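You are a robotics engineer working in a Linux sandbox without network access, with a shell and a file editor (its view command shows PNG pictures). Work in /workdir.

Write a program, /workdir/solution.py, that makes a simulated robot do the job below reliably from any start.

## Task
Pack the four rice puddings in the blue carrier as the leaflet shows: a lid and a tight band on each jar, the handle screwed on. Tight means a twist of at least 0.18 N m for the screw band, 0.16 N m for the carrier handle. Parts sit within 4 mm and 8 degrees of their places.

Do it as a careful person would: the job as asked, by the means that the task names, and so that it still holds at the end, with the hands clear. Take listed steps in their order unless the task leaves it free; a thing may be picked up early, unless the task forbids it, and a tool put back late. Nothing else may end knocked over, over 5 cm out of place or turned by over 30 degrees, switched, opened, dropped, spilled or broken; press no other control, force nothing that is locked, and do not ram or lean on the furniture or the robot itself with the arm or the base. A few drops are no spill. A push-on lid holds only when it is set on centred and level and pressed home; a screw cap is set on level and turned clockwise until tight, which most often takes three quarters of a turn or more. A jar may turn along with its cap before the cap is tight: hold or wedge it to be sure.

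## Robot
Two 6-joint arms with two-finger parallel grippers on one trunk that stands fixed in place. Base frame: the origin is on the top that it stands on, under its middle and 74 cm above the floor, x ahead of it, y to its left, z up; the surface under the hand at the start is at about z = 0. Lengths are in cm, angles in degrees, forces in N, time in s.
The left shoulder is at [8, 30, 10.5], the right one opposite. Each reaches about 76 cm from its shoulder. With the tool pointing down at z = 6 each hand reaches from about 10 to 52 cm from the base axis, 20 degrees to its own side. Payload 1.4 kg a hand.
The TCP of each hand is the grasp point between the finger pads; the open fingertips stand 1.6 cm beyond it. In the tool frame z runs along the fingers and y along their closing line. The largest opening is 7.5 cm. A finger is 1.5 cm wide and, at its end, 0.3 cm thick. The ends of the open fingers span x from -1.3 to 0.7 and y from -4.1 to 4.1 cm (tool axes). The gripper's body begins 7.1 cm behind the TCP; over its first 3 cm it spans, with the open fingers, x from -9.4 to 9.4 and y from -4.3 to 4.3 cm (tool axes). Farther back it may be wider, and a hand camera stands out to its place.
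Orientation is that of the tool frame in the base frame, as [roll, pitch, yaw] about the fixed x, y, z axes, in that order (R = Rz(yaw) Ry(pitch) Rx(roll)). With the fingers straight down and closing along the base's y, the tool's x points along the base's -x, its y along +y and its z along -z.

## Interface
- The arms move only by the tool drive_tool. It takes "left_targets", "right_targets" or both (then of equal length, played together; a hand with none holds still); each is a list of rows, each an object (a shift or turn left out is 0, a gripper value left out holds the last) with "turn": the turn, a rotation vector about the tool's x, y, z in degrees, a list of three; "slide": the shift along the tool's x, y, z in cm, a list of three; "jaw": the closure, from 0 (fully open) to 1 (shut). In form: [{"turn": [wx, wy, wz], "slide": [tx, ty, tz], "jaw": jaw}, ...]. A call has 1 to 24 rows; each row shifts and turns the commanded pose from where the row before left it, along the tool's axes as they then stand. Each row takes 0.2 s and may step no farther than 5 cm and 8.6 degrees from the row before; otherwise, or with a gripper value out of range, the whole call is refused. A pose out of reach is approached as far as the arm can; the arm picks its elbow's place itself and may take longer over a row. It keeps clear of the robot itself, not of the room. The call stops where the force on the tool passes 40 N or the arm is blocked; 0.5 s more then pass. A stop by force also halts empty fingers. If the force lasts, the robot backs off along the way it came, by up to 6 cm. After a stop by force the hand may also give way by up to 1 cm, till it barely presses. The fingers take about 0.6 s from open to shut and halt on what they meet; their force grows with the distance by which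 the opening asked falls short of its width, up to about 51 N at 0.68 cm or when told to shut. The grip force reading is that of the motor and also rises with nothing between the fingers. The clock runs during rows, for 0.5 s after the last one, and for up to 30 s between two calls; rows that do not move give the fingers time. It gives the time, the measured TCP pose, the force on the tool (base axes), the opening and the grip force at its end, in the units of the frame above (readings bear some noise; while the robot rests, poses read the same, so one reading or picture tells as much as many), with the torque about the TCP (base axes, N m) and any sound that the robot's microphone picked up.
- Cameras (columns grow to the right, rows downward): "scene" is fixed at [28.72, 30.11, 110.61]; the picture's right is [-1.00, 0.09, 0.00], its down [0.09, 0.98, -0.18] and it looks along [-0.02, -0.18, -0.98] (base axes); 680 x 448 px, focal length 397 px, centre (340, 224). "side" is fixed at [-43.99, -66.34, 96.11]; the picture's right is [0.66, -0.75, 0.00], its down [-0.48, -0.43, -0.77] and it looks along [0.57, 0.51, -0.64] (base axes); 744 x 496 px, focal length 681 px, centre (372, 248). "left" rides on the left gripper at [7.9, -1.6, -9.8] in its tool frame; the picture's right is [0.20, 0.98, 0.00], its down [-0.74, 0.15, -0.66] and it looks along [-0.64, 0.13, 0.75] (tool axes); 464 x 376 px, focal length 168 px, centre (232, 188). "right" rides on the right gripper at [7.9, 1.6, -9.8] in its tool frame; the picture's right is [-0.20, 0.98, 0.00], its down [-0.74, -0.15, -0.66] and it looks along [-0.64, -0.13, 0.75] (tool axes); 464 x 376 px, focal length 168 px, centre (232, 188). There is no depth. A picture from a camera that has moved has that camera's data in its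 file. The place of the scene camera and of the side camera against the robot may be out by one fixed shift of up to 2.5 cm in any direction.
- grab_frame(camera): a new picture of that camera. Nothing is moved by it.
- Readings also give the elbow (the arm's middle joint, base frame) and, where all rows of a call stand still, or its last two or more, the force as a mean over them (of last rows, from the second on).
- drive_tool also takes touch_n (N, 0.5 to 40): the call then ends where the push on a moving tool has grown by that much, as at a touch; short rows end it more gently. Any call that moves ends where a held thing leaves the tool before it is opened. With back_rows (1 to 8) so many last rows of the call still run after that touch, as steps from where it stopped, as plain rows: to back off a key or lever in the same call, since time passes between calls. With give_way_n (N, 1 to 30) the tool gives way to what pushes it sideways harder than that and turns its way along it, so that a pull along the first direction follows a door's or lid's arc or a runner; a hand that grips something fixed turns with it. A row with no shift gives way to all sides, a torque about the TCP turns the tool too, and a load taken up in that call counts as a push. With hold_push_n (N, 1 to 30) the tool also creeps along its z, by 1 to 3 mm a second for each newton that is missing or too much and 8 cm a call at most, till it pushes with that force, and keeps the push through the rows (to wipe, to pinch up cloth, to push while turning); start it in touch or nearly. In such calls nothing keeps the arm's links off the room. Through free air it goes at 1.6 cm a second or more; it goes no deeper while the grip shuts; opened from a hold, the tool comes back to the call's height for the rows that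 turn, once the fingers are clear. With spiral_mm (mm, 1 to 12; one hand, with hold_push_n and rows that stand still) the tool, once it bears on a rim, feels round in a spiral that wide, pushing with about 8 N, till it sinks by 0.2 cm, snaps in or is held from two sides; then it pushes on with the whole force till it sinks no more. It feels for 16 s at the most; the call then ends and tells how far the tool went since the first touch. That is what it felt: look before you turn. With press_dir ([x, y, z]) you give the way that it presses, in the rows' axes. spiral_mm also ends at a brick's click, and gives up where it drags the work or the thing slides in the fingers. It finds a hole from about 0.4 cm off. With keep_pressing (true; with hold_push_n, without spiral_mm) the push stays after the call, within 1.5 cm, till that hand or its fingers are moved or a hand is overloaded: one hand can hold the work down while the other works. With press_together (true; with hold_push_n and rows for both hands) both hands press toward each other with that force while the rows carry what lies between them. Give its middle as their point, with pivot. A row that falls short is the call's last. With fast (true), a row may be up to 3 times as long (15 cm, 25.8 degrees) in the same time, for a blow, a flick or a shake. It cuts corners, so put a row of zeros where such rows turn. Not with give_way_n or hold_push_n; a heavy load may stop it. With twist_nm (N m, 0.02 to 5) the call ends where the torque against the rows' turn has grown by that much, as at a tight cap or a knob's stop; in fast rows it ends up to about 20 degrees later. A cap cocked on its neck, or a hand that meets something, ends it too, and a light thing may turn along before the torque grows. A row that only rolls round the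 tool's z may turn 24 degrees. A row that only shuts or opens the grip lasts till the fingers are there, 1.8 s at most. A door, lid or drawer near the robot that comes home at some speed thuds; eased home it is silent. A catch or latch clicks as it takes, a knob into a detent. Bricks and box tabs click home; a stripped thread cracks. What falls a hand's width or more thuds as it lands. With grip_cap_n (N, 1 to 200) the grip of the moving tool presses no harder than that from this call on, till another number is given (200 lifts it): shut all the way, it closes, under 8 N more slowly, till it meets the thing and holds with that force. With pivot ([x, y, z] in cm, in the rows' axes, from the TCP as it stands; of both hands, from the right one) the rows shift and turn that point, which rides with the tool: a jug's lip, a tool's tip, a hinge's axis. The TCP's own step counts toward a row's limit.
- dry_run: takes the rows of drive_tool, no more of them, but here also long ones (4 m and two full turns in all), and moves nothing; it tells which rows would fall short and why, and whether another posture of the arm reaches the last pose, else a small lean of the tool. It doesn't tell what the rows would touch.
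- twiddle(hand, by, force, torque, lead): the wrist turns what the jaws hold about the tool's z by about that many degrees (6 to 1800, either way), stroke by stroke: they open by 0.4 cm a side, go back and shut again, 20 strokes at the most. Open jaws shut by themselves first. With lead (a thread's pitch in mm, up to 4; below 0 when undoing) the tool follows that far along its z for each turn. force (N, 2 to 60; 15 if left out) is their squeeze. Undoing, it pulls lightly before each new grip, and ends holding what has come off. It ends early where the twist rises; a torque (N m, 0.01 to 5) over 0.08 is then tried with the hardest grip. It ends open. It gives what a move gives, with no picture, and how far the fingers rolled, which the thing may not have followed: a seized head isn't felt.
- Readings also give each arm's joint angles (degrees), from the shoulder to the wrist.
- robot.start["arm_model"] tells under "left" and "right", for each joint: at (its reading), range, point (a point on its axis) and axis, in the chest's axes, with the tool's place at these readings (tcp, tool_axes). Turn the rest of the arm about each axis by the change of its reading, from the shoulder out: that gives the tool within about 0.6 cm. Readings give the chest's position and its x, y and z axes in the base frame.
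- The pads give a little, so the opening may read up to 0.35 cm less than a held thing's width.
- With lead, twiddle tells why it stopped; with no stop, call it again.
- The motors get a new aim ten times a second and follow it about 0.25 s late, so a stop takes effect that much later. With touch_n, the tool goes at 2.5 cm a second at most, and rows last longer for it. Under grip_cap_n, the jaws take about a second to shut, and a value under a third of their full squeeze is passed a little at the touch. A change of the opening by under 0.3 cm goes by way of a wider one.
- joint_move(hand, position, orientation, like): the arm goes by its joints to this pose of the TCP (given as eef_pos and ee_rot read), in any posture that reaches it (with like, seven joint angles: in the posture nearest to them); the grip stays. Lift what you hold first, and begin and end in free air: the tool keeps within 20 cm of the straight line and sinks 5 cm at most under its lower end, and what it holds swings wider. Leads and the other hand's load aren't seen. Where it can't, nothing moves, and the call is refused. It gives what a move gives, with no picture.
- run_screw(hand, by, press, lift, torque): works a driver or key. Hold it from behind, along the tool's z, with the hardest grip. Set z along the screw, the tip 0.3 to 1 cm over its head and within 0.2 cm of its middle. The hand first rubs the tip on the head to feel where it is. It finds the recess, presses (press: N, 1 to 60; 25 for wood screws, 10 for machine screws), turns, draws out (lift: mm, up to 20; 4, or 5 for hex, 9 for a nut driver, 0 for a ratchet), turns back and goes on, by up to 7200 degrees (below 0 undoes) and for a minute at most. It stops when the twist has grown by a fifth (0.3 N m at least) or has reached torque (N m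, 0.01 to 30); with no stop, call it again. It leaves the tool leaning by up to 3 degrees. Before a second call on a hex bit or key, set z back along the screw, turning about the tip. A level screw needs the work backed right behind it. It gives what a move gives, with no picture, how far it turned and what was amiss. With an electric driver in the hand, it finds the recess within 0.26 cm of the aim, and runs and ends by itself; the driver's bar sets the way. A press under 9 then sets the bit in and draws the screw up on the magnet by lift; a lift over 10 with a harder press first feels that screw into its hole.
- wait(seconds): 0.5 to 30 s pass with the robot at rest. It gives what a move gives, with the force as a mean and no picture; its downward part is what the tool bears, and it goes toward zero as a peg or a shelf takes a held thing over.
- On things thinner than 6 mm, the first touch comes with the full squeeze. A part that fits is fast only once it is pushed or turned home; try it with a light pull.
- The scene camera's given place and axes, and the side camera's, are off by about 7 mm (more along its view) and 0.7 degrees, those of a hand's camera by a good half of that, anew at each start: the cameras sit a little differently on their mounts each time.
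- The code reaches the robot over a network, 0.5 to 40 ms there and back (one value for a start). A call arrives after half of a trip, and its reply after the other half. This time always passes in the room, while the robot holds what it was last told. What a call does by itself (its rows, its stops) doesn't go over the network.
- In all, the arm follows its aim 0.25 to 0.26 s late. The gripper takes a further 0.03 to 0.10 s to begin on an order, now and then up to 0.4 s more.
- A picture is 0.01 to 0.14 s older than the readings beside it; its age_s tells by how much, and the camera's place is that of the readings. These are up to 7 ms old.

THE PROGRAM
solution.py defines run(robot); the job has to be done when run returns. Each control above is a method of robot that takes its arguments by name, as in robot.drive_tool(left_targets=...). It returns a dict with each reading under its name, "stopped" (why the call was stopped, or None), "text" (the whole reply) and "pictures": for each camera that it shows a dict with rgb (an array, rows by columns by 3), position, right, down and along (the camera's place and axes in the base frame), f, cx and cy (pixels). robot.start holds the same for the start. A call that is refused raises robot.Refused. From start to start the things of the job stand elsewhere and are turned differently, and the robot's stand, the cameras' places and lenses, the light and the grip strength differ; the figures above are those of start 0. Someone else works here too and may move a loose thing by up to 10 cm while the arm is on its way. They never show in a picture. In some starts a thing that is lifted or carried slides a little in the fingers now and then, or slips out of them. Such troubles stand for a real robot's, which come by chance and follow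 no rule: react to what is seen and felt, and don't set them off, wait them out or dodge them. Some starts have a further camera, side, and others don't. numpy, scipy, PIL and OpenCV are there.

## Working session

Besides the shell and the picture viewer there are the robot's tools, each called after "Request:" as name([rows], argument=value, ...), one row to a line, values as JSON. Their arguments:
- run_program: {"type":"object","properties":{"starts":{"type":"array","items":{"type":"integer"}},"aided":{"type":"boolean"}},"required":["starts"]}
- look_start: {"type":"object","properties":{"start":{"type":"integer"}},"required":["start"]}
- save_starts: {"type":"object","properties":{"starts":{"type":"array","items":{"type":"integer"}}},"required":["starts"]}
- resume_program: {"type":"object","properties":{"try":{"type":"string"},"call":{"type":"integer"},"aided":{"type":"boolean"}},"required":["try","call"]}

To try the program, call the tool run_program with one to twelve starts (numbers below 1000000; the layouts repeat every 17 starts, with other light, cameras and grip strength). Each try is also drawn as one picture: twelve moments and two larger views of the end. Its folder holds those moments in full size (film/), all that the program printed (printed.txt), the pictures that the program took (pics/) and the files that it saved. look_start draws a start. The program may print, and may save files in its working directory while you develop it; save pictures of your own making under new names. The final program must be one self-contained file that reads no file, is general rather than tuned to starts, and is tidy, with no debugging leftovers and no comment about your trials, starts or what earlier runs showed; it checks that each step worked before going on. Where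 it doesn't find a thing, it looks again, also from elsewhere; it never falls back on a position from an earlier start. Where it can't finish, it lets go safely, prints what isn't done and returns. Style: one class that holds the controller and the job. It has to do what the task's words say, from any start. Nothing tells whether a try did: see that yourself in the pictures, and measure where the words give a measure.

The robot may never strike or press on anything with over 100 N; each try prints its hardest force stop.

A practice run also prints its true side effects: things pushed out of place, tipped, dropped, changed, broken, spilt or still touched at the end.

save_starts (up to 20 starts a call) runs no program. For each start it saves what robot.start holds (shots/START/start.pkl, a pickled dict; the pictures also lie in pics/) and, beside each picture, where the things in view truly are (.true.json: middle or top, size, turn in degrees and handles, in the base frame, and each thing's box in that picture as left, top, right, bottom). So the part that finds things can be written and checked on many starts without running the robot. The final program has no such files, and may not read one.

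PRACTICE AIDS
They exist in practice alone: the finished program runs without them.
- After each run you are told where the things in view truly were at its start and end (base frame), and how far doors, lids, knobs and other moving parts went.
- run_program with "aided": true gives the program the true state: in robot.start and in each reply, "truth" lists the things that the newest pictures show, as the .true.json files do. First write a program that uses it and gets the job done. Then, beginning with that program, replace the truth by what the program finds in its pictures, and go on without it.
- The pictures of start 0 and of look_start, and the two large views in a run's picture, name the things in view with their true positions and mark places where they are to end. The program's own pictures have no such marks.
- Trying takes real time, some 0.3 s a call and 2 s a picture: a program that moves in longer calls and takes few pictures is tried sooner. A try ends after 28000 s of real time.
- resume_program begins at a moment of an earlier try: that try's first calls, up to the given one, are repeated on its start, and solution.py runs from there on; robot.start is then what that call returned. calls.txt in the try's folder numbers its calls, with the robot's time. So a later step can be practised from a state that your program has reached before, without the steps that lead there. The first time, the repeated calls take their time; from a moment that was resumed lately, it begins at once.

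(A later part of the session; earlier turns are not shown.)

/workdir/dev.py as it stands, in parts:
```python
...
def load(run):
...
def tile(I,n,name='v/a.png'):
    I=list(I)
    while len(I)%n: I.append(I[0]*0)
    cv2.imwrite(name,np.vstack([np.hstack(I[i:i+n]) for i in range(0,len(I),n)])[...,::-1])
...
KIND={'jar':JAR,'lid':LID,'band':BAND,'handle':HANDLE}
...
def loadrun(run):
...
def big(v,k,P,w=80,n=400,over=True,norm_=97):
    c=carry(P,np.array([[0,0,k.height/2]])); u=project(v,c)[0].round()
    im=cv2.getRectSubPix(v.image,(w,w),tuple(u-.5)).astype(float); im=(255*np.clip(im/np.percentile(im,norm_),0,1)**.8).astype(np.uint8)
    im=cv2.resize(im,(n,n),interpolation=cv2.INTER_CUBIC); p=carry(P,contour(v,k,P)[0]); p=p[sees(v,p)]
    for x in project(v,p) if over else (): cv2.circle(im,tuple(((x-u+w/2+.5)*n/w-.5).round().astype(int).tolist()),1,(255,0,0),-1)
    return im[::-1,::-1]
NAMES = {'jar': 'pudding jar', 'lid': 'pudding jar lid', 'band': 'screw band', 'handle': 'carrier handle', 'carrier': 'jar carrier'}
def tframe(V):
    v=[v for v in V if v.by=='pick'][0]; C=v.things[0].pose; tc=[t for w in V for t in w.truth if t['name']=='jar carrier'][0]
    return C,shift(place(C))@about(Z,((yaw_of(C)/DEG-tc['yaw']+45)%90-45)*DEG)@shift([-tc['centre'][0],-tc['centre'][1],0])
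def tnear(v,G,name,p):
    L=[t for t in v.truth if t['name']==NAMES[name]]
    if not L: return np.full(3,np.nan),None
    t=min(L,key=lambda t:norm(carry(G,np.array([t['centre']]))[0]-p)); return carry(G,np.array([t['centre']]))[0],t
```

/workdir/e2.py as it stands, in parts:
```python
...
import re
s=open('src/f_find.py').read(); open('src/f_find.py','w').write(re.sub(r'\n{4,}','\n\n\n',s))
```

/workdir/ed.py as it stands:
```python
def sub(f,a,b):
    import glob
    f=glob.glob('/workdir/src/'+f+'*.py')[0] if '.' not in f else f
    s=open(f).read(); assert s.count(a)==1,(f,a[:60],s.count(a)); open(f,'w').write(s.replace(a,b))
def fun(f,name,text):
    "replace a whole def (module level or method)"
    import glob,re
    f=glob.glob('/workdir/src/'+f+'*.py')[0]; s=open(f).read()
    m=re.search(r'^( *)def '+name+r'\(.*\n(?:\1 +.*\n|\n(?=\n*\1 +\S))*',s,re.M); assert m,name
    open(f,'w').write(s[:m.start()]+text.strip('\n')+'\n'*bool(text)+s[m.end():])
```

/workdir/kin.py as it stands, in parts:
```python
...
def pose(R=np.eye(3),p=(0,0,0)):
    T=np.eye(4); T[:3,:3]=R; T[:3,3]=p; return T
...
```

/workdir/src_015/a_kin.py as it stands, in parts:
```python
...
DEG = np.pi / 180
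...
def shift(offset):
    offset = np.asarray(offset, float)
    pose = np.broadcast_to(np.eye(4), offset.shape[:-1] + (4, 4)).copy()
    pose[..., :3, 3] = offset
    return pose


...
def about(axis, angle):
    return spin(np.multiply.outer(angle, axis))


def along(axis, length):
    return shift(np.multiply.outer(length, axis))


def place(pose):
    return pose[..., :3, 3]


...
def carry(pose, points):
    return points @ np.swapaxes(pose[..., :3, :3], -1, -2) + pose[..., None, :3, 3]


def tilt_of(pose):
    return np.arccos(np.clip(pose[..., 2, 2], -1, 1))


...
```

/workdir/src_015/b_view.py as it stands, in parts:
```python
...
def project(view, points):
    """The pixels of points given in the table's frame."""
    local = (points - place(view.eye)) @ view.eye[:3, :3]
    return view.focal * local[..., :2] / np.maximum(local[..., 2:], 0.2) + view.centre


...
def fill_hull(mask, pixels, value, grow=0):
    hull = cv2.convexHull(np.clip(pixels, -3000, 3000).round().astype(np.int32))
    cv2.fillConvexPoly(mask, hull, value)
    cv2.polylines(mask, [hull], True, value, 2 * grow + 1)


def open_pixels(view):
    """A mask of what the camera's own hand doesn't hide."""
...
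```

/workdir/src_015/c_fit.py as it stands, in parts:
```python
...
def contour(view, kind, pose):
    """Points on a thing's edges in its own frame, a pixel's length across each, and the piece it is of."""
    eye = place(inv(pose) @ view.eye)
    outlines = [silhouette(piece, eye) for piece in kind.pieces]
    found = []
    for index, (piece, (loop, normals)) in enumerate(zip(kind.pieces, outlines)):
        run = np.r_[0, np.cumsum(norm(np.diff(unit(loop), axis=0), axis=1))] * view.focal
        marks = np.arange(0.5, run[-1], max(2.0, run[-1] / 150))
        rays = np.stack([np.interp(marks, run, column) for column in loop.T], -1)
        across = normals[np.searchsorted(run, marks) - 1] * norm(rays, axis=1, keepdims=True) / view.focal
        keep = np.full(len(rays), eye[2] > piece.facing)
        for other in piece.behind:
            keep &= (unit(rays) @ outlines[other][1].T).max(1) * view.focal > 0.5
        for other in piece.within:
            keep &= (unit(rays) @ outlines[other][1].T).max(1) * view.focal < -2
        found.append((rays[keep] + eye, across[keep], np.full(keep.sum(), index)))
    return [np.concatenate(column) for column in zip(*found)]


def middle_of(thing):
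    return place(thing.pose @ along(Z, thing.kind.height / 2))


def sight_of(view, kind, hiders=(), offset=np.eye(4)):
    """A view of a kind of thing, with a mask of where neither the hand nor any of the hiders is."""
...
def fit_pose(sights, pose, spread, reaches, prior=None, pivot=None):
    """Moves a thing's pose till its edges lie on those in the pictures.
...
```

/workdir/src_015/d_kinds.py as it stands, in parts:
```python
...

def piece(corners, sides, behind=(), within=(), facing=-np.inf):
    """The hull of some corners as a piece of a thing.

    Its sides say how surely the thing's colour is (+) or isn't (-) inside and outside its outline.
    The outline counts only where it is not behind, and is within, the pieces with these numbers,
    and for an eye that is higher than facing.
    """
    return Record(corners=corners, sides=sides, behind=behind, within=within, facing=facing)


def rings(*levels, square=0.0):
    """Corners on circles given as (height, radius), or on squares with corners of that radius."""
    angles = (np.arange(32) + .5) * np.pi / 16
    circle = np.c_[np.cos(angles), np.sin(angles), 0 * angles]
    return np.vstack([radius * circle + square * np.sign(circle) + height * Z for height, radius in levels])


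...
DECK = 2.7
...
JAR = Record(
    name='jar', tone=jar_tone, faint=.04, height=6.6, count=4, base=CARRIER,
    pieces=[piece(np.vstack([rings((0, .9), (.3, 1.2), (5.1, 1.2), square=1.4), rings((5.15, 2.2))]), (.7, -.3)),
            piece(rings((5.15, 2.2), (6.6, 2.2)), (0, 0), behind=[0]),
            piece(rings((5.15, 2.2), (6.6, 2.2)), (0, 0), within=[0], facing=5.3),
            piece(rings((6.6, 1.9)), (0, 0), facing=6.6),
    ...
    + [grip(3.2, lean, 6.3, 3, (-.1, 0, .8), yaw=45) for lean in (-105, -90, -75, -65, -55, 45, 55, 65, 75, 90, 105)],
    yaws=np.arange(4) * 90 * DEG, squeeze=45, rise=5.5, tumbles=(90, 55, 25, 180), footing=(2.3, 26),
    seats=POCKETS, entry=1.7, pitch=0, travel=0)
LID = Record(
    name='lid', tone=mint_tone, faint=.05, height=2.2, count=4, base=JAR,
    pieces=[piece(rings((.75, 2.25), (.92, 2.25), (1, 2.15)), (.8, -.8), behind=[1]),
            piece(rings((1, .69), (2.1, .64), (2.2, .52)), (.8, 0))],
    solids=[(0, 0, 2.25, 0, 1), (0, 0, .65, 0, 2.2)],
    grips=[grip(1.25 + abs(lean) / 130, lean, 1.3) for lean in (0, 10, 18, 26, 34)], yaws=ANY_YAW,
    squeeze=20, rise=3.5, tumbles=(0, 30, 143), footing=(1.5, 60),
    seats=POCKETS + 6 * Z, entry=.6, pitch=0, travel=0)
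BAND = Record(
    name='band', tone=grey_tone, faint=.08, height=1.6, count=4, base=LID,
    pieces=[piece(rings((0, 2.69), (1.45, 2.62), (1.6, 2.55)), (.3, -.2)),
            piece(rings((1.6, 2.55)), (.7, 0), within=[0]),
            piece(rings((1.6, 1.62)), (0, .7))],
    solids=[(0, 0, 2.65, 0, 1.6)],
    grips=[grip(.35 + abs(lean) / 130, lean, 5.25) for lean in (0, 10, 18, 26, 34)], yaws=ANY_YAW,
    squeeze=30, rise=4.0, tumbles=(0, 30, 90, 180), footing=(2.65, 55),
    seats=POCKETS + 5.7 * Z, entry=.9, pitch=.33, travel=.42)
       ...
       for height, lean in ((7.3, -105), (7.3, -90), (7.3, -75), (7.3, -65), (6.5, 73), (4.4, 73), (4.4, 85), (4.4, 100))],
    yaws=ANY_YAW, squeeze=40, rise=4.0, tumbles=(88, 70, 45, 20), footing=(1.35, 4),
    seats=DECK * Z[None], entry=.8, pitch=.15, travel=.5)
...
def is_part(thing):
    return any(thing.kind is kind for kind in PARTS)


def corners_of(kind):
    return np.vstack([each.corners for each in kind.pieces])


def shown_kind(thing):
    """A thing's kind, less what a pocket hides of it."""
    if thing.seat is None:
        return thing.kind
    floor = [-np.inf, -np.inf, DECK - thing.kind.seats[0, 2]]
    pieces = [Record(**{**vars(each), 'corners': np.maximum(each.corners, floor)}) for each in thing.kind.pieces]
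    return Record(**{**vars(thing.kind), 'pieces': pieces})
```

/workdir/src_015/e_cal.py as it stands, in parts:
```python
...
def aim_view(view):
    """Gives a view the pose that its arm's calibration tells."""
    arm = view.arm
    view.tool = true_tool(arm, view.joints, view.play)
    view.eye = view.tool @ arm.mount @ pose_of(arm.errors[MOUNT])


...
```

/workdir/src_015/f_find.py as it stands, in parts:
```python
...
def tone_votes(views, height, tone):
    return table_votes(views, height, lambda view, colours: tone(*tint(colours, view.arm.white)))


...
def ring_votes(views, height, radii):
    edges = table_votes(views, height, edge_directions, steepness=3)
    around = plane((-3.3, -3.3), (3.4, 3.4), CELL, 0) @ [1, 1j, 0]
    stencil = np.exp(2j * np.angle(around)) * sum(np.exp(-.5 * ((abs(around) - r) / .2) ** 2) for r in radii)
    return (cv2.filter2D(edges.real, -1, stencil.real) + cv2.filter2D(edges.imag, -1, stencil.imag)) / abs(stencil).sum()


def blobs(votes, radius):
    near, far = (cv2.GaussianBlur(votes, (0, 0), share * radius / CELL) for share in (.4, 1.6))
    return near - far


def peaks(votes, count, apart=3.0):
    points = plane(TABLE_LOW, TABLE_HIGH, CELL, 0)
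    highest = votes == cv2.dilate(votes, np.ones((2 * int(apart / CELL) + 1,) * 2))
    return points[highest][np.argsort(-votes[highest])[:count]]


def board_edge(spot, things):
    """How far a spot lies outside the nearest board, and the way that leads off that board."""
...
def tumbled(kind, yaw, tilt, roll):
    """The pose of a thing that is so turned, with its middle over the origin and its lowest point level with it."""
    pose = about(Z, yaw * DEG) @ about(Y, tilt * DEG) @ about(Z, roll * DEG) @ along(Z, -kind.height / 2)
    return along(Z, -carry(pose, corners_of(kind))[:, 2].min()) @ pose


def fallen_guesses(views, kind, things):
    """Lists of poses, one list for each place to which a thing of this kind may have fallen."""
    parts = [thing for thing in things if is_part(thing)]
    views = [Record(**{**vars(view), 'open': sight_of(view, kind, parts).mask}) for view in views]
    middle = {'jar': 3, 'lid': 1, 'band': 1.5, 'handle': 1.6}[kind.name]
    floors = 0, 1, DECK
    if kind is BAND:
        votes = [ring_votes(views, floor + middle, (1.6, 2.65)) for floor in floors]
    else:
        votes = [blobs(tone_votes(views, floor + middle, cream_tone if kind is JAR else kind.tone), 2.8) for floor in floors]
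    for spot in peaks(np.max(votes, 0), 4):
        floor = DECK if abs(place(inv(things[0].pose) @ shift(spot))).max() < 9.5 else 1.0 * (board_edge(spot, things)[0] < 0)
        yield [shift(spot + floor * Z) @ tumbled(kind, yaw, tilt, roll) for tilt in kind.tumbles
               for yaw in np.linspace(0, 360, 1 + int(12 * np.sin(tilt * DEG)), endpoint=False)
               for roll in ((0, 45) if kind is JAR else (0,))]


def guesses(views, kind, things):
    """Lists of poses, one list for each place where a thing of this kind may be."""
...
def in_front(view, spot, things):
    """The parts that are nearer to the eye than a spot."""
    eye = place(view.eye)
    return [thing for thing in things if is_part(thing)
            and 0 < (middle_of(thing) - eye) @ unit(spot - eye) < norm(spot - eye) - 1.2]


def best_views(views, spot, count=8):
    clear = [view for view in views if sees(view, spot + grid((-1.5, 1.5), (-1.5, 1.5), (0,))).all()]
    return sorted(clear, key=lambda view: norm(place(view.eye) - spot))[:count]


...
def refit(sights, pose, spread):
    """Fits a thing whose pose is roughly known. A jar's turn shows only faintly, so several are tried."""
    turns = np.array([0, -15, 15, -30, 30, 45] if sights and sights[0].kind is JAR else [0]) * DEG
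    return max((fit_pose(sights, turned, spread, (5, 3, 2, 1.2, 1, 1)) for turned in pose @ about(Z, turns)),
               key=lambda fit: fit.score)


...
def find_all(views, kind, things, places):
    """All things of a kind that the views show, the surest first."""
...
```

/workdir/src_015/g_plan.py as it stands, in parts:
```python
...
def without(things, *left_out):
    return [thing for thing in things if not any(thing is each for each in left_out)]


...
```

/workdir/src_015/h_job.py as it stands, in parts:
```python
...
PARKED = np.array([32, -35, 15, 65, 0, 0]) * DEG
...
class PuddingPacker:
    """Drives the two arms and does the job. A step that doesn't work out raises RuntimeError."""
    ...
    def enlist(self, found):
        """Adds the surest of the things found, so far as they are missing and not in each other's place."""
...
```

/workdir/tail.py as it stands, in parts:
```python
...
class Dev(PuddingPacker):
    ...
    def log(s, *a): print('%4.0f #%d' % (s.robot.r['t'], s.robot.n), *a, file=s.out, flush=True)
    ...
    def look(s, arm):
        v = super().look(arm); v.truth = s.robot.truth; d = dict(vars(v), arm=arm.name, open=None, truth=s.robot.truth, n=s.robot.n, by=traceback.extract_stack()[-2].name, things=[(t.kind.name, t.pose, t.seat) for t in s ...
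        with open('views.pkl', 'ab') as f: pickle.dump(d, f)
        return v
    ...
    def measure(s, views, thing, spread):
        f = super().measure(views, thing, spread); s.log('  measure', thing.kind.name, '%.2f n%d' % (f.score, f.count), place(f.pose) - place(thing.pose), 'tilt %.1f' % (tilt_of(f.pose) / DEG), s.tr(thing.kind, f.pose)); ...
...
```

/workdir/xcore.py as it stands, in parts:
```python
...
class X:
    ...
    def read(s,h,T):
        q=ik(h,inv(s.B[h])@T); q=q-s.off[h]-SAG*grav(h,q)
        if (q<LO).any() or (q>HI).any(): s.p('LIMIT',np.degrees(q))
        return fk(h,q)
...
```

```bash
cd /workdir && mkdir -p fall && cat > t30.py <<'E'
from dev import *
cases={'016_start21':[(128,'jar')],'016_start23':[(328,'lid'),(539,'band'),(733,'handle')],'016_start31':[(751,'handle')],
'016_start24':[(212,'jar'),(259,'jar'),(420,'lid'),(763,'band'),(955,'band')],'016_start26':[(128,'jar'),(366,'lid'),(422,'lid'),(599,'band'),(829,'handle'),(862,'handle')],
'016_start32':[(210,'jar'),(354,'lid'),(440,'lid'),(698,'band'),(803,'handle')],'016_start33':[(149,'jar'),(689,'handle'),(755,'handle')]}
for run,L in cases.items():
    A,V=loadrun(run); C,G=tframe(V)
    for n,k in L:
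        W=[v for v in V if v.n<=n][-22:]; assert all(v.by in('tour','<listcomp>') for v in W),[v.by for v in W]
        T={(t['name'],tuple(np.round(t['centre']))):t for v in W for t in v.truth}
        T=[dict(t,c=carry(G,np.array([t['centre']]))[0]) for t in T.values()]
        nxt=[v for v in V if v.n>n][0]
        pickle.dump(dict(arms=[dict(name=a.name,errors=a.errors,mount=a.mount,white=a.white) for a in A],views=[dict(arm=v.arm.name,image=v.image,focal=v.focal,centre=v.centre,joints=v.joints,play=v.play,gap=v.gap) for v in W],
            things=[(t.kind.name,t.pose,t.seat) for t in nxt.things],truth=T,kind=k,G=G),open(f'fall/{run[-2:]}_{n}_{k}.pkl','wb'))
E
python t30.py; cat >> dev.py <<'E'
def loadfall(name):
    d=pickle.load(open(f'/workdir/fall/{name}.pkl','rb'))
    A={c['name']:Record(base=shift([6,30*s,10.5]),mirror=np.array([s,1,1,1,s,s]),failures=[],hold=None,**c) for s,c in zip((1,-1),d['arms'])}
    for a,b in((A['left'],A['right']),(A['right'],A['left'])): a.other=b; a.joints=a.parked=PARKED*a.mirror
    V=[Record(**dict(v,arm=A[v['arm']])) for v in d['views']]
    for v in V: aim_view(v); v.open=open_pixels(v)
    job=PuddingPacker.__new__(PuddingPacker); job.arms=list(A.values()); job.things=[Record(kind=KIND[k],pose=p,seat=s,done=True,score=1) for k,p,s in d['things']]; job.carrier=job.things[0]; job.dice=np.random.default_rng(0)
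    order=['jar','lid','band','handle']; job.handled=set(order[:order.index(d['kind'])+1])
    return job,V,d['truth'],KIND[d['kind']]
FALLS=sorted(os.path.basename(f)[:-4] for f in glob.glob('/workdir/fall/*.pkl'))
E
cat > t31.py <<'E'
from dev import *
I=[]
for name in sys.argv[1:]:
    job,V,T,kind=loadfall(name)
    t=max([t for t in T if t['name']==NAMES[kind.name]],key=lambda t:t['tilt']); print(name,t['centre'],t['tilt'],t['yaw'])
    W=best_views(V,t['c'],7)
    for v in (W*7)[:7]:
        u=project(v,t['c'][None])[0]; w=int(v.focal*(kind.height+9)/norm(place(v.eye)-t['c']))
        I.append(cv2.resize(cv2.getRectSubPix(v.image,(w,w),tuple(u)),(200,200),interpolation=cv2.INTER_CUBIC))
tile(I,7)
E
python t31.py 21_128_jar 26_366_lid 32_354_lid 24_763_band 26_599_band 26_829_handle
```

```text
21_128_jar [44.4, 11.7, 4.7] 61 -77.0
26_366_lid [40.3, -6.0, 1.3] 142 -37.0
32_354_lid [30.6, 16.9, 4.1] 142 6.0
24_763_band [41.2, 10.3, 2.4] 137 156.0
26_599_band [35.4, -8.7, 1.8] 180 32.0
26_829_handle [43.8, 6.8, 3.9] 116 -84.0
```

View /workdir/v/a.png

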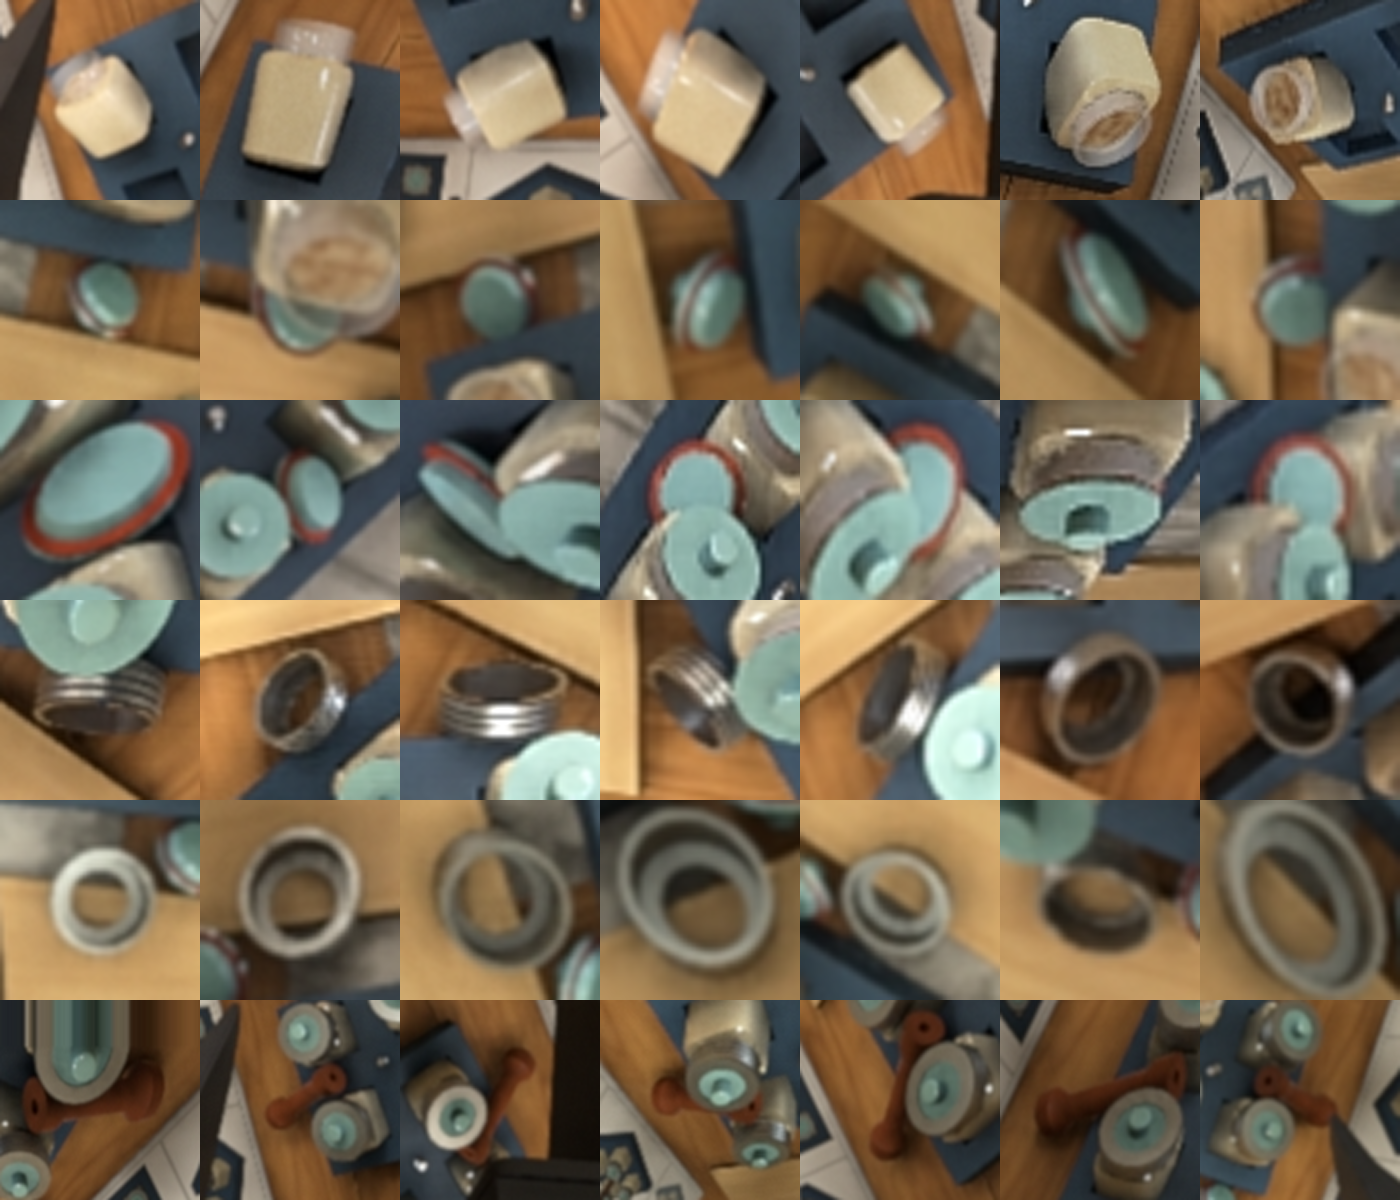

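```bash
cd /workdir && python - <<'E'
from ed import sub, fun
f='src/d_kinds.py'
sub(f, "behind=(), within=(), facing=-np.inf):", "behind=(), within=(), above=-np.inf, below=np.inf):")
sub(f, "and for an eye that is higher than facing.", "and for an eye above and below these heights.")
sub(f, "within=within, facing=facing)", "within=within, above=above, below=below)")
s=open(f).read().replace('facing=','above='); open(f,'w').write(s)
sub('src/c_fit.py', "eye[2] > piece.facing", "piece.above < eye[2] < piece.below")
sub(f, """(.8, -.8), behind=[1]),
            piece(rings((1, .69), (2.1, .64), (2.2, .52)), (.8, 0))],""", """(.8, -.8), behind=[1], above=.8),
            piece(rings((1, .69), (2.1, .64), (2.2, .52)), (.8, 0), above=.8),
            piece(rings((0, 1.5), (.25, 1.75), (.6, 1.8)), (.8, -.7), below=.8),
            piece(rings((.6, 2.2), (.92, 2.25)), (0, -.8), behind=[2], below=.8)],""")
sub(f, """            piece(rings((1.6, 2.55)), (.7, 0), within=[0]),
            piece(rings((1.6, 1.62)), (0, .7))],""", """            piece(rings((1.6, 2.55)), (.7, 0), within=[0], above=1.6),
            piece(rings((1.6, 1.62)), (0, .7), above=1.6),
            piece(rings((0, 2.3)), (0, .5), below=0),
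            piece(rings((1.45, 1.62)), (0, .5), within=[3], below=0)],""")
sub(f, "tumbles=(90, 55, 25, 180)", "tumbles=(90, 55, 25)")
sub(f, "tumbles=(0, 30, 143)", "tumbles=(0, 30, 65, 110, 143)")
sub(f, "tumbles=(0, 30, 90, 180)", "tumbles=(0, 35, 90, 140, 180)")
sub(f, "tumbles=(88, 70, 45, 20)", "tumbles=(115, 88, 70, 45, 20)")
fun('src/f_find.py', 'fallen_guesses', '''def floor_at(spot, things):
    """The height of the table, the board or the carrier's deck at a spot."""
    on_carrier = abs(place(inv(things[0].pose) @ shift(spot))[:2]).max() < 9.5
    return DECK if on_carrier else 1.0 * (board_edge(spot, things)[0] < 0)


def fallen_guesses(views, kind, things):
    """Lists of poses, one list for each place to which a thing of this kind may have fallen."""
    parts = [thing for thing in things if is_part(thing)]
    views = [Record(**{**vars(view), 'open': sight_of(view, kind, parts).mask}) for view in views]
    heights = np.add((0, 1, DECK), {'jar': 3, 'lid': 1.2, 'band': 1.5, 'handle': 1.6}[kind.name])
    if kind is BAND:
        votes = [ring_votes(views, height, (1.6, 2.65)) for height in heights]
    else:
        votes = [blobs(tone_votes(views, height, cream_tone if kind is JAR else kind.tone), 2.8) for height in heights]
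    poses = [tumbled(kind, yaw, tilt, roll) for tilt in kind.tumbles for roll in ((0, 45) if kind is JAR else (0,))
             for yaw in np.linspace(0, 360, 1 + int(12 * np.sin(tilt * DEG)), endpoint=False)]
    for spot in peaks(np.max(votes, 0), 4):
        feet = [min(carry(shift(spot) @ pose, corners_of(kind)), key=lambda corner: corner[2]) for pose in poses]
        yield [shift(spot + floor_at(foot, things) * Z) @ pose for foot, pose in zip(feet, poses)]
''')
E
cat > t32.py <<'E'
from dev import *
I=[]
for name in sys.argv[1:] or FALLS:
    job,V,T,kind=loadfall(name); t0=time.time()
    job.things=[t for t in job.things if t.seat is not None or t.kind is not kind]
    found = find_all(V, kind, job.things, guesses(V, kind, job.things)); n0=len(found)
    job.enlist([f for f in found if f.score>.72 and tilt_of(f.pose)<2*DEG])
    found2 = find_all(V, kind, job.things, fallen_guesses(V, kind, job.things))
    job.enlist([f for f in found+found2 if not any(f is t for t in job.things)])
    out=[]
    for t in T:
        if t['name']==NAMES[kind.name]:
            o=min([o for o in job.things if o.kind is kind] or [job.carrier],key=lambda o:norm(middle_of(o)-t['c'])); d=norm(middle_of(o)-t['c']); dt=tilt_of(o.pose)/DEG-t['tilt']
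            bad=d>.7 or abs(dt)>10
            if bad or t['tilt']>29: out.append('%st%d: d%.1f dt%.0f s%.2f'%('BAD ' if bad else '',t['tilt'],d,dt,o.score)+' | '+' '.join('t%.0f:%.2f'%(tilt_of(f.pose)/DEG,f.score) for f in found+found2 if norm(middle_of(f)-t['c'])<3 and f is not o))
    print(name,out,'false %.2f'%max([f.score for f in found+found2 if min(norm(middle_of(f)-t['c']) for t in T if t['name']==NAMES[kind.name])>3]+[0]),'%.0fs'%(time.time()-t0),flush=True)
E
python t32.py $(ls fall | sed 's/.pkl//' | head -12) > o1.txt & python t32.py $(ls fall | sed 's/.pkl//' | tail -n +13) > o2.txt; wait; cat o1.txt o2.txt
```

```text
21_128_jar ['t61: d0.0 dt3 s0.73 | t0:0.41'] false 0.50 16s
23_328_lid [] false 0.52 6s
23_539_band ['t34: d0.1 dt1 s0.78 | t23:0.67'] false 0.51 7s
23_733_handle ['t87: d0.2 dt1 s0.75 | t88:0.74 t88:0.74 t87:0.72'] false 0.60 8s
24_212_jar ['t90: d0.2 dt1 s0.68 | t0:0.51'] false 0.49 12s
24_259_jar ['t90: d0.1 dt0 s0.70 | t0:0.54', 't90: d0.1 dt-3 s0.68 | t0:0.51'] false 0.48 15s
24_420_lid ['t40: d0.1 dt-4 s0.76 | '] false 0.46 6s
24_763_band ['t137: d0.2 dt2 s0.68 | t24:0.59'] false 0.58 7s
24_955_band ['BAD t180: d0.1 dt-180 s0.63 | t0:0.63'] false 0.55 7s
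26_128_jar [] false 0.46 17s
26_366_lid ['t142: d0.1 dt4 s0.75 | t32:0.54'] false 0.43 6s
26_422_lid ['t142: d0.1 dt5 s0.75 | t35:0.55'] false 0.45 6s
26_599_band ['t180: d0.1 dt-0 s0.70 | t7:0.62'] false 0.56 7s
26_829_handle ['BAD t116: d2.9 dt-26 s0.69 | t70:0.59 t66:0.62'] false 0.34 7s
26_862_handle ['t116: d0.2 dt1 s0.81 | t90:0.65 t68:0.63'] false 0.38 7s
31_751_handle ['t87: d0.2 dt-0 s0.71 | t90:0.53 t71:0.43'] false 0.34 10s
32_210_jar ['t90: d0.1 dt-1 s0.75 | t0:0.52'] false 0.52 15s
32_354_lid ['t142: d0.1 dt0 s0.79 | t3:0.45'] false 0.48 6s
32_440_lid ['BAD t11: d0.5 dt-11 s1.00 | ', 't142: d0.1 dt1 s0.74 | '] false 0.49 6s
32_698_band ['t180: d0.1 dt-1 s0.77 | t6:0.66'] false 0.53 7s
32_803_handle ['t81: d0.2 dt2 s0.76 | t83:0.76 t84:0.73 t81:0.72'] false 0.42 8s
33_149_jar ['t90: d0.2 dt0 s0.76 | t0:0.52'] false 0.45 17s
33_689_handle ['t88: d0.1 dt-0 s0.79 | t87:0.49'] false 0.46 7s
33_755_handle ['BAD t88: d5.1 dt-88 s1.00 | t88:0.42 t84:0.39'] false 0.34 8sTraceback (most recent call last):
  File "<stdin>", line 22, in <module>
  File "/workdir/ed.py", line 8, in fun
    f=glob.glob('/workdir/src/'+f+'*.py')[0]; s=open(f).read()
      ~~~~~~~~~~~~~~~~~~~~~~~~~~~~~~~~~~~^^^
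IndexError: list index out of range
```

```bash
cd /workdir && cat ed.py; awk '$1>=482 && $1<=552' runs/016_start32/log.txt | grep -v STOCK | cut -c1-150
```

```text
def sub(f,a,b):
    import glob
    f=glob.glob('/workdir/src/'+f+'*.py')[0] if '.' not in f else f
    s=open(f).read(); assert s.count(a)==1,(f,a[:60],s.count(a)); open(f,'w').write(s.replace(a,b))
def fun(f,name,text):
    "replace a whole def (module level or method)"
    import glob,re
    f=glob.glob('/workdir/src/'+f+'*.py')[0]; s=open(f).read()
    m=re.search(r'^( *)def '+name+r'\(.*\n(?:\1 +.*\n|\n(?=\n*\1 +\S))*',s,re.M); assert m,name
    open(f,'w').write(s[:m.start()]+text.strip('\n')+'\n'*bool(text)+s[m.end():])
 482 #354   carrier 0.71 n3781 [-0.05  0.05  0.03] -0.0 [([36.5, 15.9, 2.0], -98.0)]
 482 #354   measure lid 0.82 n245 [-0.   -0.02  0.16] tilt 0.5 TRUE d[-0.    0.03 -0.16] z8.1 tilt 0 yaw 39.0
 482 #354   measure lid 0.82 n327 [ 0.1  -0.04  0.12] tilt 0.7 TRUE d[ 0.11  0.03 -0.12] z8.1 tilt 0 yaw -123.0
 482 #354   measure jar 0.69 n1032 [0.02 0.03 0.  ] tilt 0.5 TRUE d[ 0.04 -0.03 -0.  ] z4.3 tilt 0 yaw 172.0
 482 #354   measure jar 0.69 n763 [-0.03 -0.02 -0.02] tilt 0.6 TRUE d[ 0.1  -0.01  0.02] z4.3 tilt 0 yaw -8.0
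 482 #354    UNFOUND lid [30.95 16.93  4.1 ] tilt 142 yaw 6.0
 482 #354 PICK lid right lean 34 cost 1.2 [ 29.73 -23.29   1.01] t0 seat 0 [40.74 10.63  7.  ] t0 [ 13. -23.  57.  25.   6.  -8.]
 492 #357   measure lid 0.77 n77 [0.27 0.19 0.01] tilt 0.0 TRUE d[-0.61  0.04 -0.02] z2.1 tilt 0 yaw -157.0
 497 #360   grip 1.31 16.1 [ 0.06 -0.08  0.02]
 504 #364   hold 0.75 n59 [ 0.11 -0.04 -0.16] [-0.1  0.4 -0.2] gap 1.31 tilt 0.9 TRUE d[-0.52 -0.29  0.47] z10.5 tilt 1 yaw -127.0
 504 #364   carrier 0.70 n764 [ 0.1  -0.13 -0.03] -0.1 [([36.5, 15.9, 2.0], -98.0)]
 506 #365     low cmd 1.50 [-0.03 -0.04  1.06] F [-4.5, -6.5, -3.4]
 507 #366     low cmd 1.00 [ 0.06 -0.07  0.94] F [2.0, 3.2, 0.8]
 509 #367     low cmd -0.45 [0.21 0.12 0.13] F [-1.7, -1.5, -1.3]
 509 #367   lower True
 509 #368   hold 0.82 n58 [-0.13 -0.01  0.03] [ 0.  -0.5 -0. ] gap 1.31 tilt 1.9 TRUE d[-0.17 -0.36  0.27] z8.7 tilt 1 yaw -127.0
 512 #371   measure lid 0.67 n76 [0.08 0.14 0.21] tilt 3.8 TRUE d[-0.12 -0.42  0.19] z8.5 tilt 11 yaw -127.0
 512 #371 SETBACK RuntimeError('no lid is seen within reach')
 550 #407   carrier 0.68 n4098 [-0.04  0.15  0.04] 0.1 [([36.5, 15.9, 2.0], -98.0)]
 550 #407   measure lid 0.81 n358 [-0.   -0.02  0.15] tilt 0.2 TRUE d[-0.    0.03 -0.15] z8.1 tilt 0 yaw 39.0
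 550 #407   measure lid 0.76 n304 [ 0.06 -0.04  0.11] tilt 0.8 TRUE d[ 0.17  0.03 -0.11] z8.1 tilt 0 yaw -123.0
 550 #407   measure lid 0.72 n360 [-0.02 -0.21  0.29] tilt 2.0 TRUE d[ 0.01 -0.03  0.11] z8.5 tilt 11 yaw -127.0
 550 #407   measure jar 0.68 n953 [-0.03  0.02 -0.09] tilt 0.9 TRUE d[ 0.08 -0.04  0.09] z4.3 tilt 0 yaw -8.0
 550 #407    UNFOUND lid [40.69 10.44  8.5 ] tilt 11 yaw -127.0
 550 #407    UNFOUND lid [30.95 16.93  4.1 ] tilt 142 yaw 6.0
 550 #407 SETBACK RuntimeError('no lid is seen within reach')
```

```bash
cd /workdir && cat > t33.py <<'E'
import glob,re,numpy as np
np.set_printoptions(precision=2,suppress=True,linewidth=200)
S={}
for f in sorted(glob.glob('runs/01[4-9]_start*/log.txt')):
    prev=''; kind=None; first=False
    for l in open(f):
        if 'PICK' in l: kind=l.split()[3]; first=True; pk=l
        if ' hold ' in l and first and 'TRUE' in l and 'seat None' not in pk:
            d=np.array(re.search(r'TRUE d\[(.*?)\]',l).group(1).split(),float); S.setdefault(kind,[]).append((*d,float(pk.split()[6]),int(re.search(r' n(\d+)',l).group(1)))); first=False
        if ' measure ' in l and 'TRUE' in l and ('lower' in prev or ' hold ' in prev):
            z=float(re.search(r' z([\d.]+)',l).group(1)); t=int(re.search(r'z[\d.]+ tilt (\d+)',l).group(1))
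            if t>3: print(f[5:16],l.strip()[:130])
        prev=l
for k,v in S.items():
    v=np.array(v); h=np.hypot(v[:,0],v[:,1]); print(k,len(v),'h pct',np.percentile(h,[50,90,99,100]),'z',v[:,2].mean().round(2),v[:,2].std().round(2))
    for lean in sorted(set(v[:,3])):
        m=v[:,3]==lean
        if m.sum()>3: print('   lean',lean,m.sum(),np.percentile(h[m],[50,90,100]),'z',v[m,2].mean().round(2),'n',v[m,4].mean().round())
E
python t33.py
```

```text
015_start17 233 #175   measure lid 0.79 n86 [ 0.03 -0.01  0.  ] tilt 2.7 TRUE d[-0.19 -0.04  0.3 ] z8.4 tilt 9 yaw -67.0
016_start32 512 #371   measure lid 0.67 n76 [0.08 0.14 0.21] tilt 3.8 TRUE d[-0.12 -0.42  0.19] z8.5 tilt 11 yaw -127.0
jar 106 h pct [0.12 0.19 0.3  0.35] z 0.05 0.09
   lean 10.0 4 [0.1  0.15 0.15] z 0.04 n 297.0
   lean 20.0 71 [0.12 0.2  0.3 ] z 0.04 n 269.0
   lean 28.0 22 [0.09 0.17 0.19] z 0.02 n 254.0
   lean 36.0 4 [0.08 0.13 0.15] z 0.06 n 213.0
lid 96 h pct [0.13 0.28 0.37 0.6 ] z 0.05 0.12
   lean 18.0 52 [0.13 0.24 0.36] z 0.02 n 63.0
   lean 26.0 20 [0.13 0.24 0.25] z 0.08 n 57.0
   lean 34.0 22 [0.12 0.35 0.6 ] z 0.11 n 58.0
band 98 h pct [0.14 0.25 0.39 0.44] z 0.11 0.13
   lean 18.0 22 [0.12 0.21 0.44] z 0.09 n 162.0
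   lean 26.0 49 [0.15 0.24 0.39] z 0.13 n 156.0
   lean 34.0 26 [0.13 0.29 0.37] z 0.09 n 149.0
handle 33 h pct [0.11 0.26 1.37 1.81] z 0.15 0.23
   lean 15.0 4 [0.04 0.11 0.14] z 0.09 n 99.0
   lean 24.0 13 [0.08 0.15 0.2 ] z 0.08 n 109.0
   lean 32.0 8 [0.11 0.16 0.19] z 0.08 n 118.0
   lean 48.0 4 [0.14 0.2  0.23] z 0.12 n 142.0
   lean 80.0 4 [0.39 1.4  1.81] z 0.58 n 158.0
```

```bash
cd /workdir && python - <<'E'
from ed import sub, fun
fun('f', 'fallen_guesses', '''def floor_at(spot, things):
    """The height of the table, the board or the carrier's deck at a spot."""
    on_carrier = abs(place(inv(things[0].pose) @ shift(spot))[:2]).max() < 9.5
    return DECK if on_carrier else 1.0 * (board_edge(spot, things)[0] < 0)


def fallen_guesses(views, kind, things):
    """Lists of poses, one list for each place to which a thing of this kind may have fallen."""
    parts = [thing for thing in things if is_part(thing)]
    views = [Record(**{**vars(view), 'open': sight_of(view, kind, parts).mask}) for view in views]
    heights = np.add((0, 1, DECK), {'jar': 3, 'lid': 1.2, 'band': 1.5, 'handle': 1.6}[kind.name])
    if kind is BAND:
        votes = [ring_votes(views, height, (1.6, 2.65)) for height in heights]
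    else:
        votes = [blobs(tone_votes(views, height, cream_tone if kind is JAR else kind.tone), 2.8) for height in heights]
    poses = [tumbled(kind, yaw, tilt, roll) for tilt in kind.tumbles for roll in ((0, 45) if kind is JAR else (0,))
             for yaw in np.linspace(0, 360, 1 + int(12 * np.sin(tilt * DEG)), endpoint=False)]
    feet = [min(carry(pose, corners_of(kind)), key=lambda corner: corner[2]) for pose in poses]
    for spot in peaks(np.max(votes, 0), 4):
        yield [shift(spot + floor_at(spot + foot, things) * Z) @ pose for foot, pose in zip(feet, poses)]
''')
E
cat > t34.py <<'E'
from dev import *
out=[]
for r in sorted(glob.glob('runs/01[4-6]_start*')):
    A,V=loadrun(r[5:]); C,G=tframe(V); prev=None
    for v in V:
        if v.by=='bring':
            old={(t.kind.name,t.seat) for t in prev.things}
            for t in v.things:
                if t.seat is not None and (t.kind.name,t.seat) not in old and t.kind is LID:
                    c,tt=tnear(v,G,'lid',middle_of(t))
                    out.append(dict(run=r[5:],n=v.n,view=Record(image=v.image,open=v.open,eye=v.eye,focal=v.focal,centre=v.centre,arm=Record(white=v.arm.white)),pose=t.pose,tilt=tt['tilt'],things=[(o.kind.name,o.pose,o.seat) for o in v.things if o is not t]))
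        prev=v
pickle.dump(out,open('lids.pkl','wb')); print(len(out))
E
python t34.py; cat > t35.py <<'E'
from dev import *
D=pickle.load(open('lids.pkl','rb')); R=[]
for d in D:
    v=d['view']; things=[Record(kind=KIND[k],pose=p,seat=s) for k,p,s in d['things']]
    S=[sight_of(v,LID,in_front(v,place(d['pose'])+Z,things))]
    a=refit(S,d['pose'],(.3,.3,.3,5,5,3))
    b=max((fit_pose(S,d['pose']@g,(.4,.4,.4,15,15,3),(4,3,2,1.2,1,1),prior=d['pose']) for g in [np.eye(4)]+[along(Z,.35)@about(Z,y)@about(X,10*DEG)@about(Z,-y) for y in JAR.yaws]),key=lambda f:f.score)
    R.append((d['tilt'],tilt_of(a.pose)/DEG,a.score,tilt_of(b.pose)/DEG,b.score,b.pose[2,3]-d['pose'][2,3],b.count))
R=np.array(R); print(R[R[:,3].argsort()[::-1][:14]]); print(R[R[:,0]>3]); print(np.median(R,0))
tile([big(d['view'],LID,d['pose'],w=110,n=330,over=False) for d in [x for x in D if x['tilt']>3]+D[:2]],4)
E
python t35.py
```

```text
96
[[11.    3.81  0.67  9.54  0.83  0.11 75.  ]
 [ 9.    2.74  0.79  8.1   0.82  0.08 79.  ]
 [ 0.    0.39  0.77  3.55  0.78  0.02 84.  ]
 [ 0.    0.4   0.85  3.3   0.85  0.09 95.  ]
 [ 0.    2.47  0.79  3.27  0.82  0.19 90.  ]
 [ 0.    2.01  0.79  3.25  0.79  0.11 87.  ]
 [ 0.    0.67  0.84  3.2   0.88  0.05 80.  ]
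 [ 0.    1.08  0.78  3.08  0.85  0.08 94.  ]
 [ 0.    1.37  0.82  2.88  0.85  0.05 89.  ]
 [ 0.    2.03  0.78  2.35  0.79  0.06 94.  ]
 [ 0.    0.9   0.82  1.65  0.83 -0.02 75.  ]
 [ 0.    2.74  0.83  1.59  0.8   0.07 94.  ]
 [ 0.    1.04  0.83  1.57  0.83  0.03 89.  ]
 [ 0.    1.03  0.78  1.52  0.77  0.14 93.  ]]
[[ 9.    2.74  0.79  8.1   0.82  0.08 79.  ]
 [11.    3.81  0.67  9.54  0.83  0.11 75.  ]]
[ 0.    0.58  0.83  0.83  0.84  0.06 87.  ]
```

View /workdir/v/a.png

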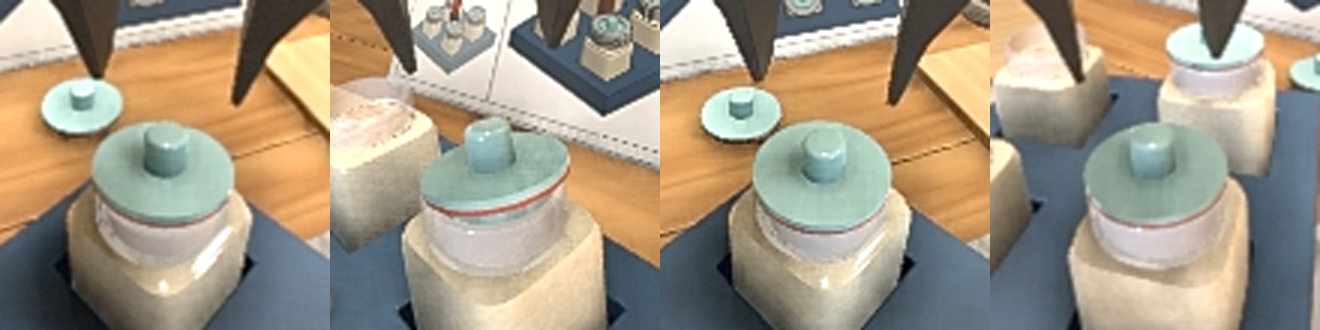

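```bash
cd /workdir && python - <<'E'
from ed import sub, fun
sub('a', '''def yaw_of(pose):''', '''def is_level(pose):
    return np.sin(tilt_of(pose)) < 2 * DEG


def yaw_of(pose):''')
sub('f', "if tilt_of(pose) < 2 * DEG else (2, 2, .5", "if is_level(pose) else (2, 2, .5")
sub('f', "f.score + .05 * (tilt_of(f.pose) < .4 * DEG))", "f.score + .05 * (np.sin(tilt_of(f.pose)) < .4 * DEG))")
sub('f', "    fill_hull(view.open, project(view, carry(view.tool, corners[corners[:, 0] > .7])), 1, grow=1)",
         "    before_fingers = corners[corners[:, 0] >= min(.7, corners[:, 0].max())]\n    fill_hull(view.open, project(view, carry(view.tool, before_fingers)), 1, grow=1)")
sub('h', '''        level = tilt_of(thing.pose) < 2 * DEG
        fit = self.measure([self.look(arm)], thing, (1, 1, .08, .5, .5, 10) if level else (1, 1, .15, 2, 2, 10))''',
'''        spread = (1, 1, .08, .5, .5, 10) if is_level(thing.pose) else (1, 1, .15, 2, 2, 10)
        fit = refit(self.sights([self.look(arm)], thing), thing.pose, spread)''')
fun('h', 'measure', '''    def sights(self, views, thing):
        others = without(self.things, thing)
        return [sight_of(view, shown_kind(thing), in_front(view, middle_of(thing), others)) for view in views]
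''')
sub('f', '''def fit_hold(''', '''def fit_seated(sights, pose):
    """Fits a thing that should sit level in this pose, but may be cocked."""
    cocked = along(Z, .35) @ about(Z, JAR.yaws) @ about(X, 10 * DEG) @ about(Z, -JAR.yaws)
    return max((fit_pose(sights, guess, (.4, .4, .4, 15, 15, 3), (4, 3, 2, 1.2, 1, 1), prior=pose)
                for guess in (pose, *pose @ cocked)), key=lambda fit: fit.score)


def fit_hold(''')
E
cat > t34.py <<'E'
from dev import *
out=[]
def slim(v): return Record(image=v.image,open=v.open,eye=v.eye,focal=v.focal,centre=v.centre,arm=Record(white=v.arm.white))
def rec(r,v,W,t,how):
    tt=[x for x in (tnear(w,G,t.kind.name,middle_of(t)) for w in W) if x[1]]
    tt=min(tt,key=lambda x:norm(x[0]-middle_of(t)))[1] if tt else dict(tilt=-1,centre=[0,0,0])
    S=[sight_of(w,shown_kind(t),in_front(w,middle_of(t),without(v.things,t))) for w in W]
    a=refit(S,t.pose,(.3,.3,.3,5,5,3)); b=fit_seated(S,t.pose)
    out.append((r[5:],v.n,t.kind.name,how,tt['tilt'],tt['centre'][2],*[x for f in (a,b) for x in (f.score,norm((place(f.pose)-place(t.pose))[:2]),f.pose[2,3]-t.pose[2,3],tilt_of(f.pose)/DEG)]))
for r in sorted(glob.glob('runs/01[4-6]_start*'))[int(sys.argv[1])::2]:
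    A,V=loadrun(r[5:]); C,G=tframe(V); prev=None; last=None
    for i,v in enumerate(V):
        if v.by=='bring':
            old={(t.kind.name,t.seat) for t in prev.things}
            for t in v.things:
                if t.seat is not None and (t.kind.name,t.seat) not in old: rec(r,v,[v],t,'put'); last=(t.kind.name,t.seat)
        if v.by=='screw' and prev.by=='screw':
            for t in v.things:
                if (t.kind.name,t.seat)==last: rec(r,v,[v],t,'tight')
        if i>70 and all(w.by==v.by for w in V[i-21:i+1]) and v.by in('tour','<listcomp>') and (i+1==len(V) or V[i+1].by!=v.by):
            for t in v.things:
                if t.seat is not None and not any(o.seat==t.seat and o.kind.base is t.kind for o in v.things if o.seat is not None): rec(r,v,best_views(V[i-21:i+1],middle_of(t)),t,'survey')
        prev=v
pickle.dump(out,open(f'seats{sys.argv[1]}.pkl','wb'))
E
python t34.py 0 & python t34.py 1; wait; cat > t35.py <<'E'
import pickle,numpy as np
np.set_printoptions(precision=2,suppress=True,linewidth=200)
D=pickle.load(open('seats0.pkl','rb'))+pickle.load(open('seats1.pkl','rb'))
for k in('jar','lid','band','handle'):
    for how in('put','tight','survey'):
        L=[d for d in D if d[2]==k and d[3]==how]
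        R=np.array([d[6:] for d in L if d[4]<=3])
        if len(R):
            print(k,how,len(R),'old: s%.2f h%.2f z%.2f..%.2f t%.1f'%(R[:,0].min(),R[:,1].max(),R[:,2].min(),R[:,2].max(),R[:,3].max()),'new: s%.2f h%.2f z%.2f..%.2f t'%(R[:,4].min(),R[:,5].max(),R[:,6].min(),R[:,6].max()),np.sort(R[:,7])[-4:])
        for d in L:
            if d[4]>3: print('     ',d[:6],np.array(d[6:]))
E
python t35.py
```

```text
jar put 100 old: s0.57 h0.24 z-0.31..0.07 t2.2 new: s0.57 h0.27 z-0.40..0.08 t [3.81 3.85 3.85 4.71]
jar survey 60 old: s0.64 h0.21 z-0.11..0.07 t2.0 new: s0.64 h0.27 z-0.14..0.08 t [1.98 2.05 2.24 2.33]
lid put 94 old: s0.65 h0.19 z-0.06..0.16 t2.7 new: s0.66 h0.18 z-0.06..0.19 t [3.25 3.27 3.3  3.55]
      ('015_start17', 175, 'lid', 'put', 9, 8.4) [0.79 0.04 0.   2.74 0.82 0.03 0.08 8.1 ]
      ('016_start32', 371, 'lid', 'put', 11, 8.5) [0.67 0.16 0.21 3.81 0.83 0.09 0.11 9.54]
lid survey 50 old: s0.71 h0.23 z0.04..0.22 t1.8 new: s0.72 h0.24 z0.06..0.23 t [2.53 2.6  2.67 2.68]
      ('016_start32', 539, 'lid', 'survey', 11, 8.5) [ 0.72  0.3   0.27  2.01  0.8   0.39  0.53 11.02]
band put 96 old: s0.66 h0.22 z-0.19..0.06 t1.6 new: s0.67 h0.22 z-0.20..0.06 t [1.68 1.72 1.74 1.75]
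band tight 96 old: s0.57 h0.17 z-0.20..-0.01 t2.8 new: s0.58 h0.22 z-0.26..0.03 t [1.51 1.56 2.95 3.47]
band survey 82 old: s0.71 h0.41 z-0.19..-0.04 t1.6 new: s0.71 h0.42 z-0.21..-0.04 t [1.97 2.   2.11 2.18]
handle put 23 old: s0.61 h0.24 z-0.08..0.07 t1.3 new: s0.62 h0.26 z-0.09..0.10 t [1.15 1.15 1.35 1.42]
handle tight 23 old: s0.67 h0.12 z-0.08..0.04 t1.1 new: s0.69 h0.19 z-0.10..0.07 t [1.15 1.17 1.25 1.48]
```

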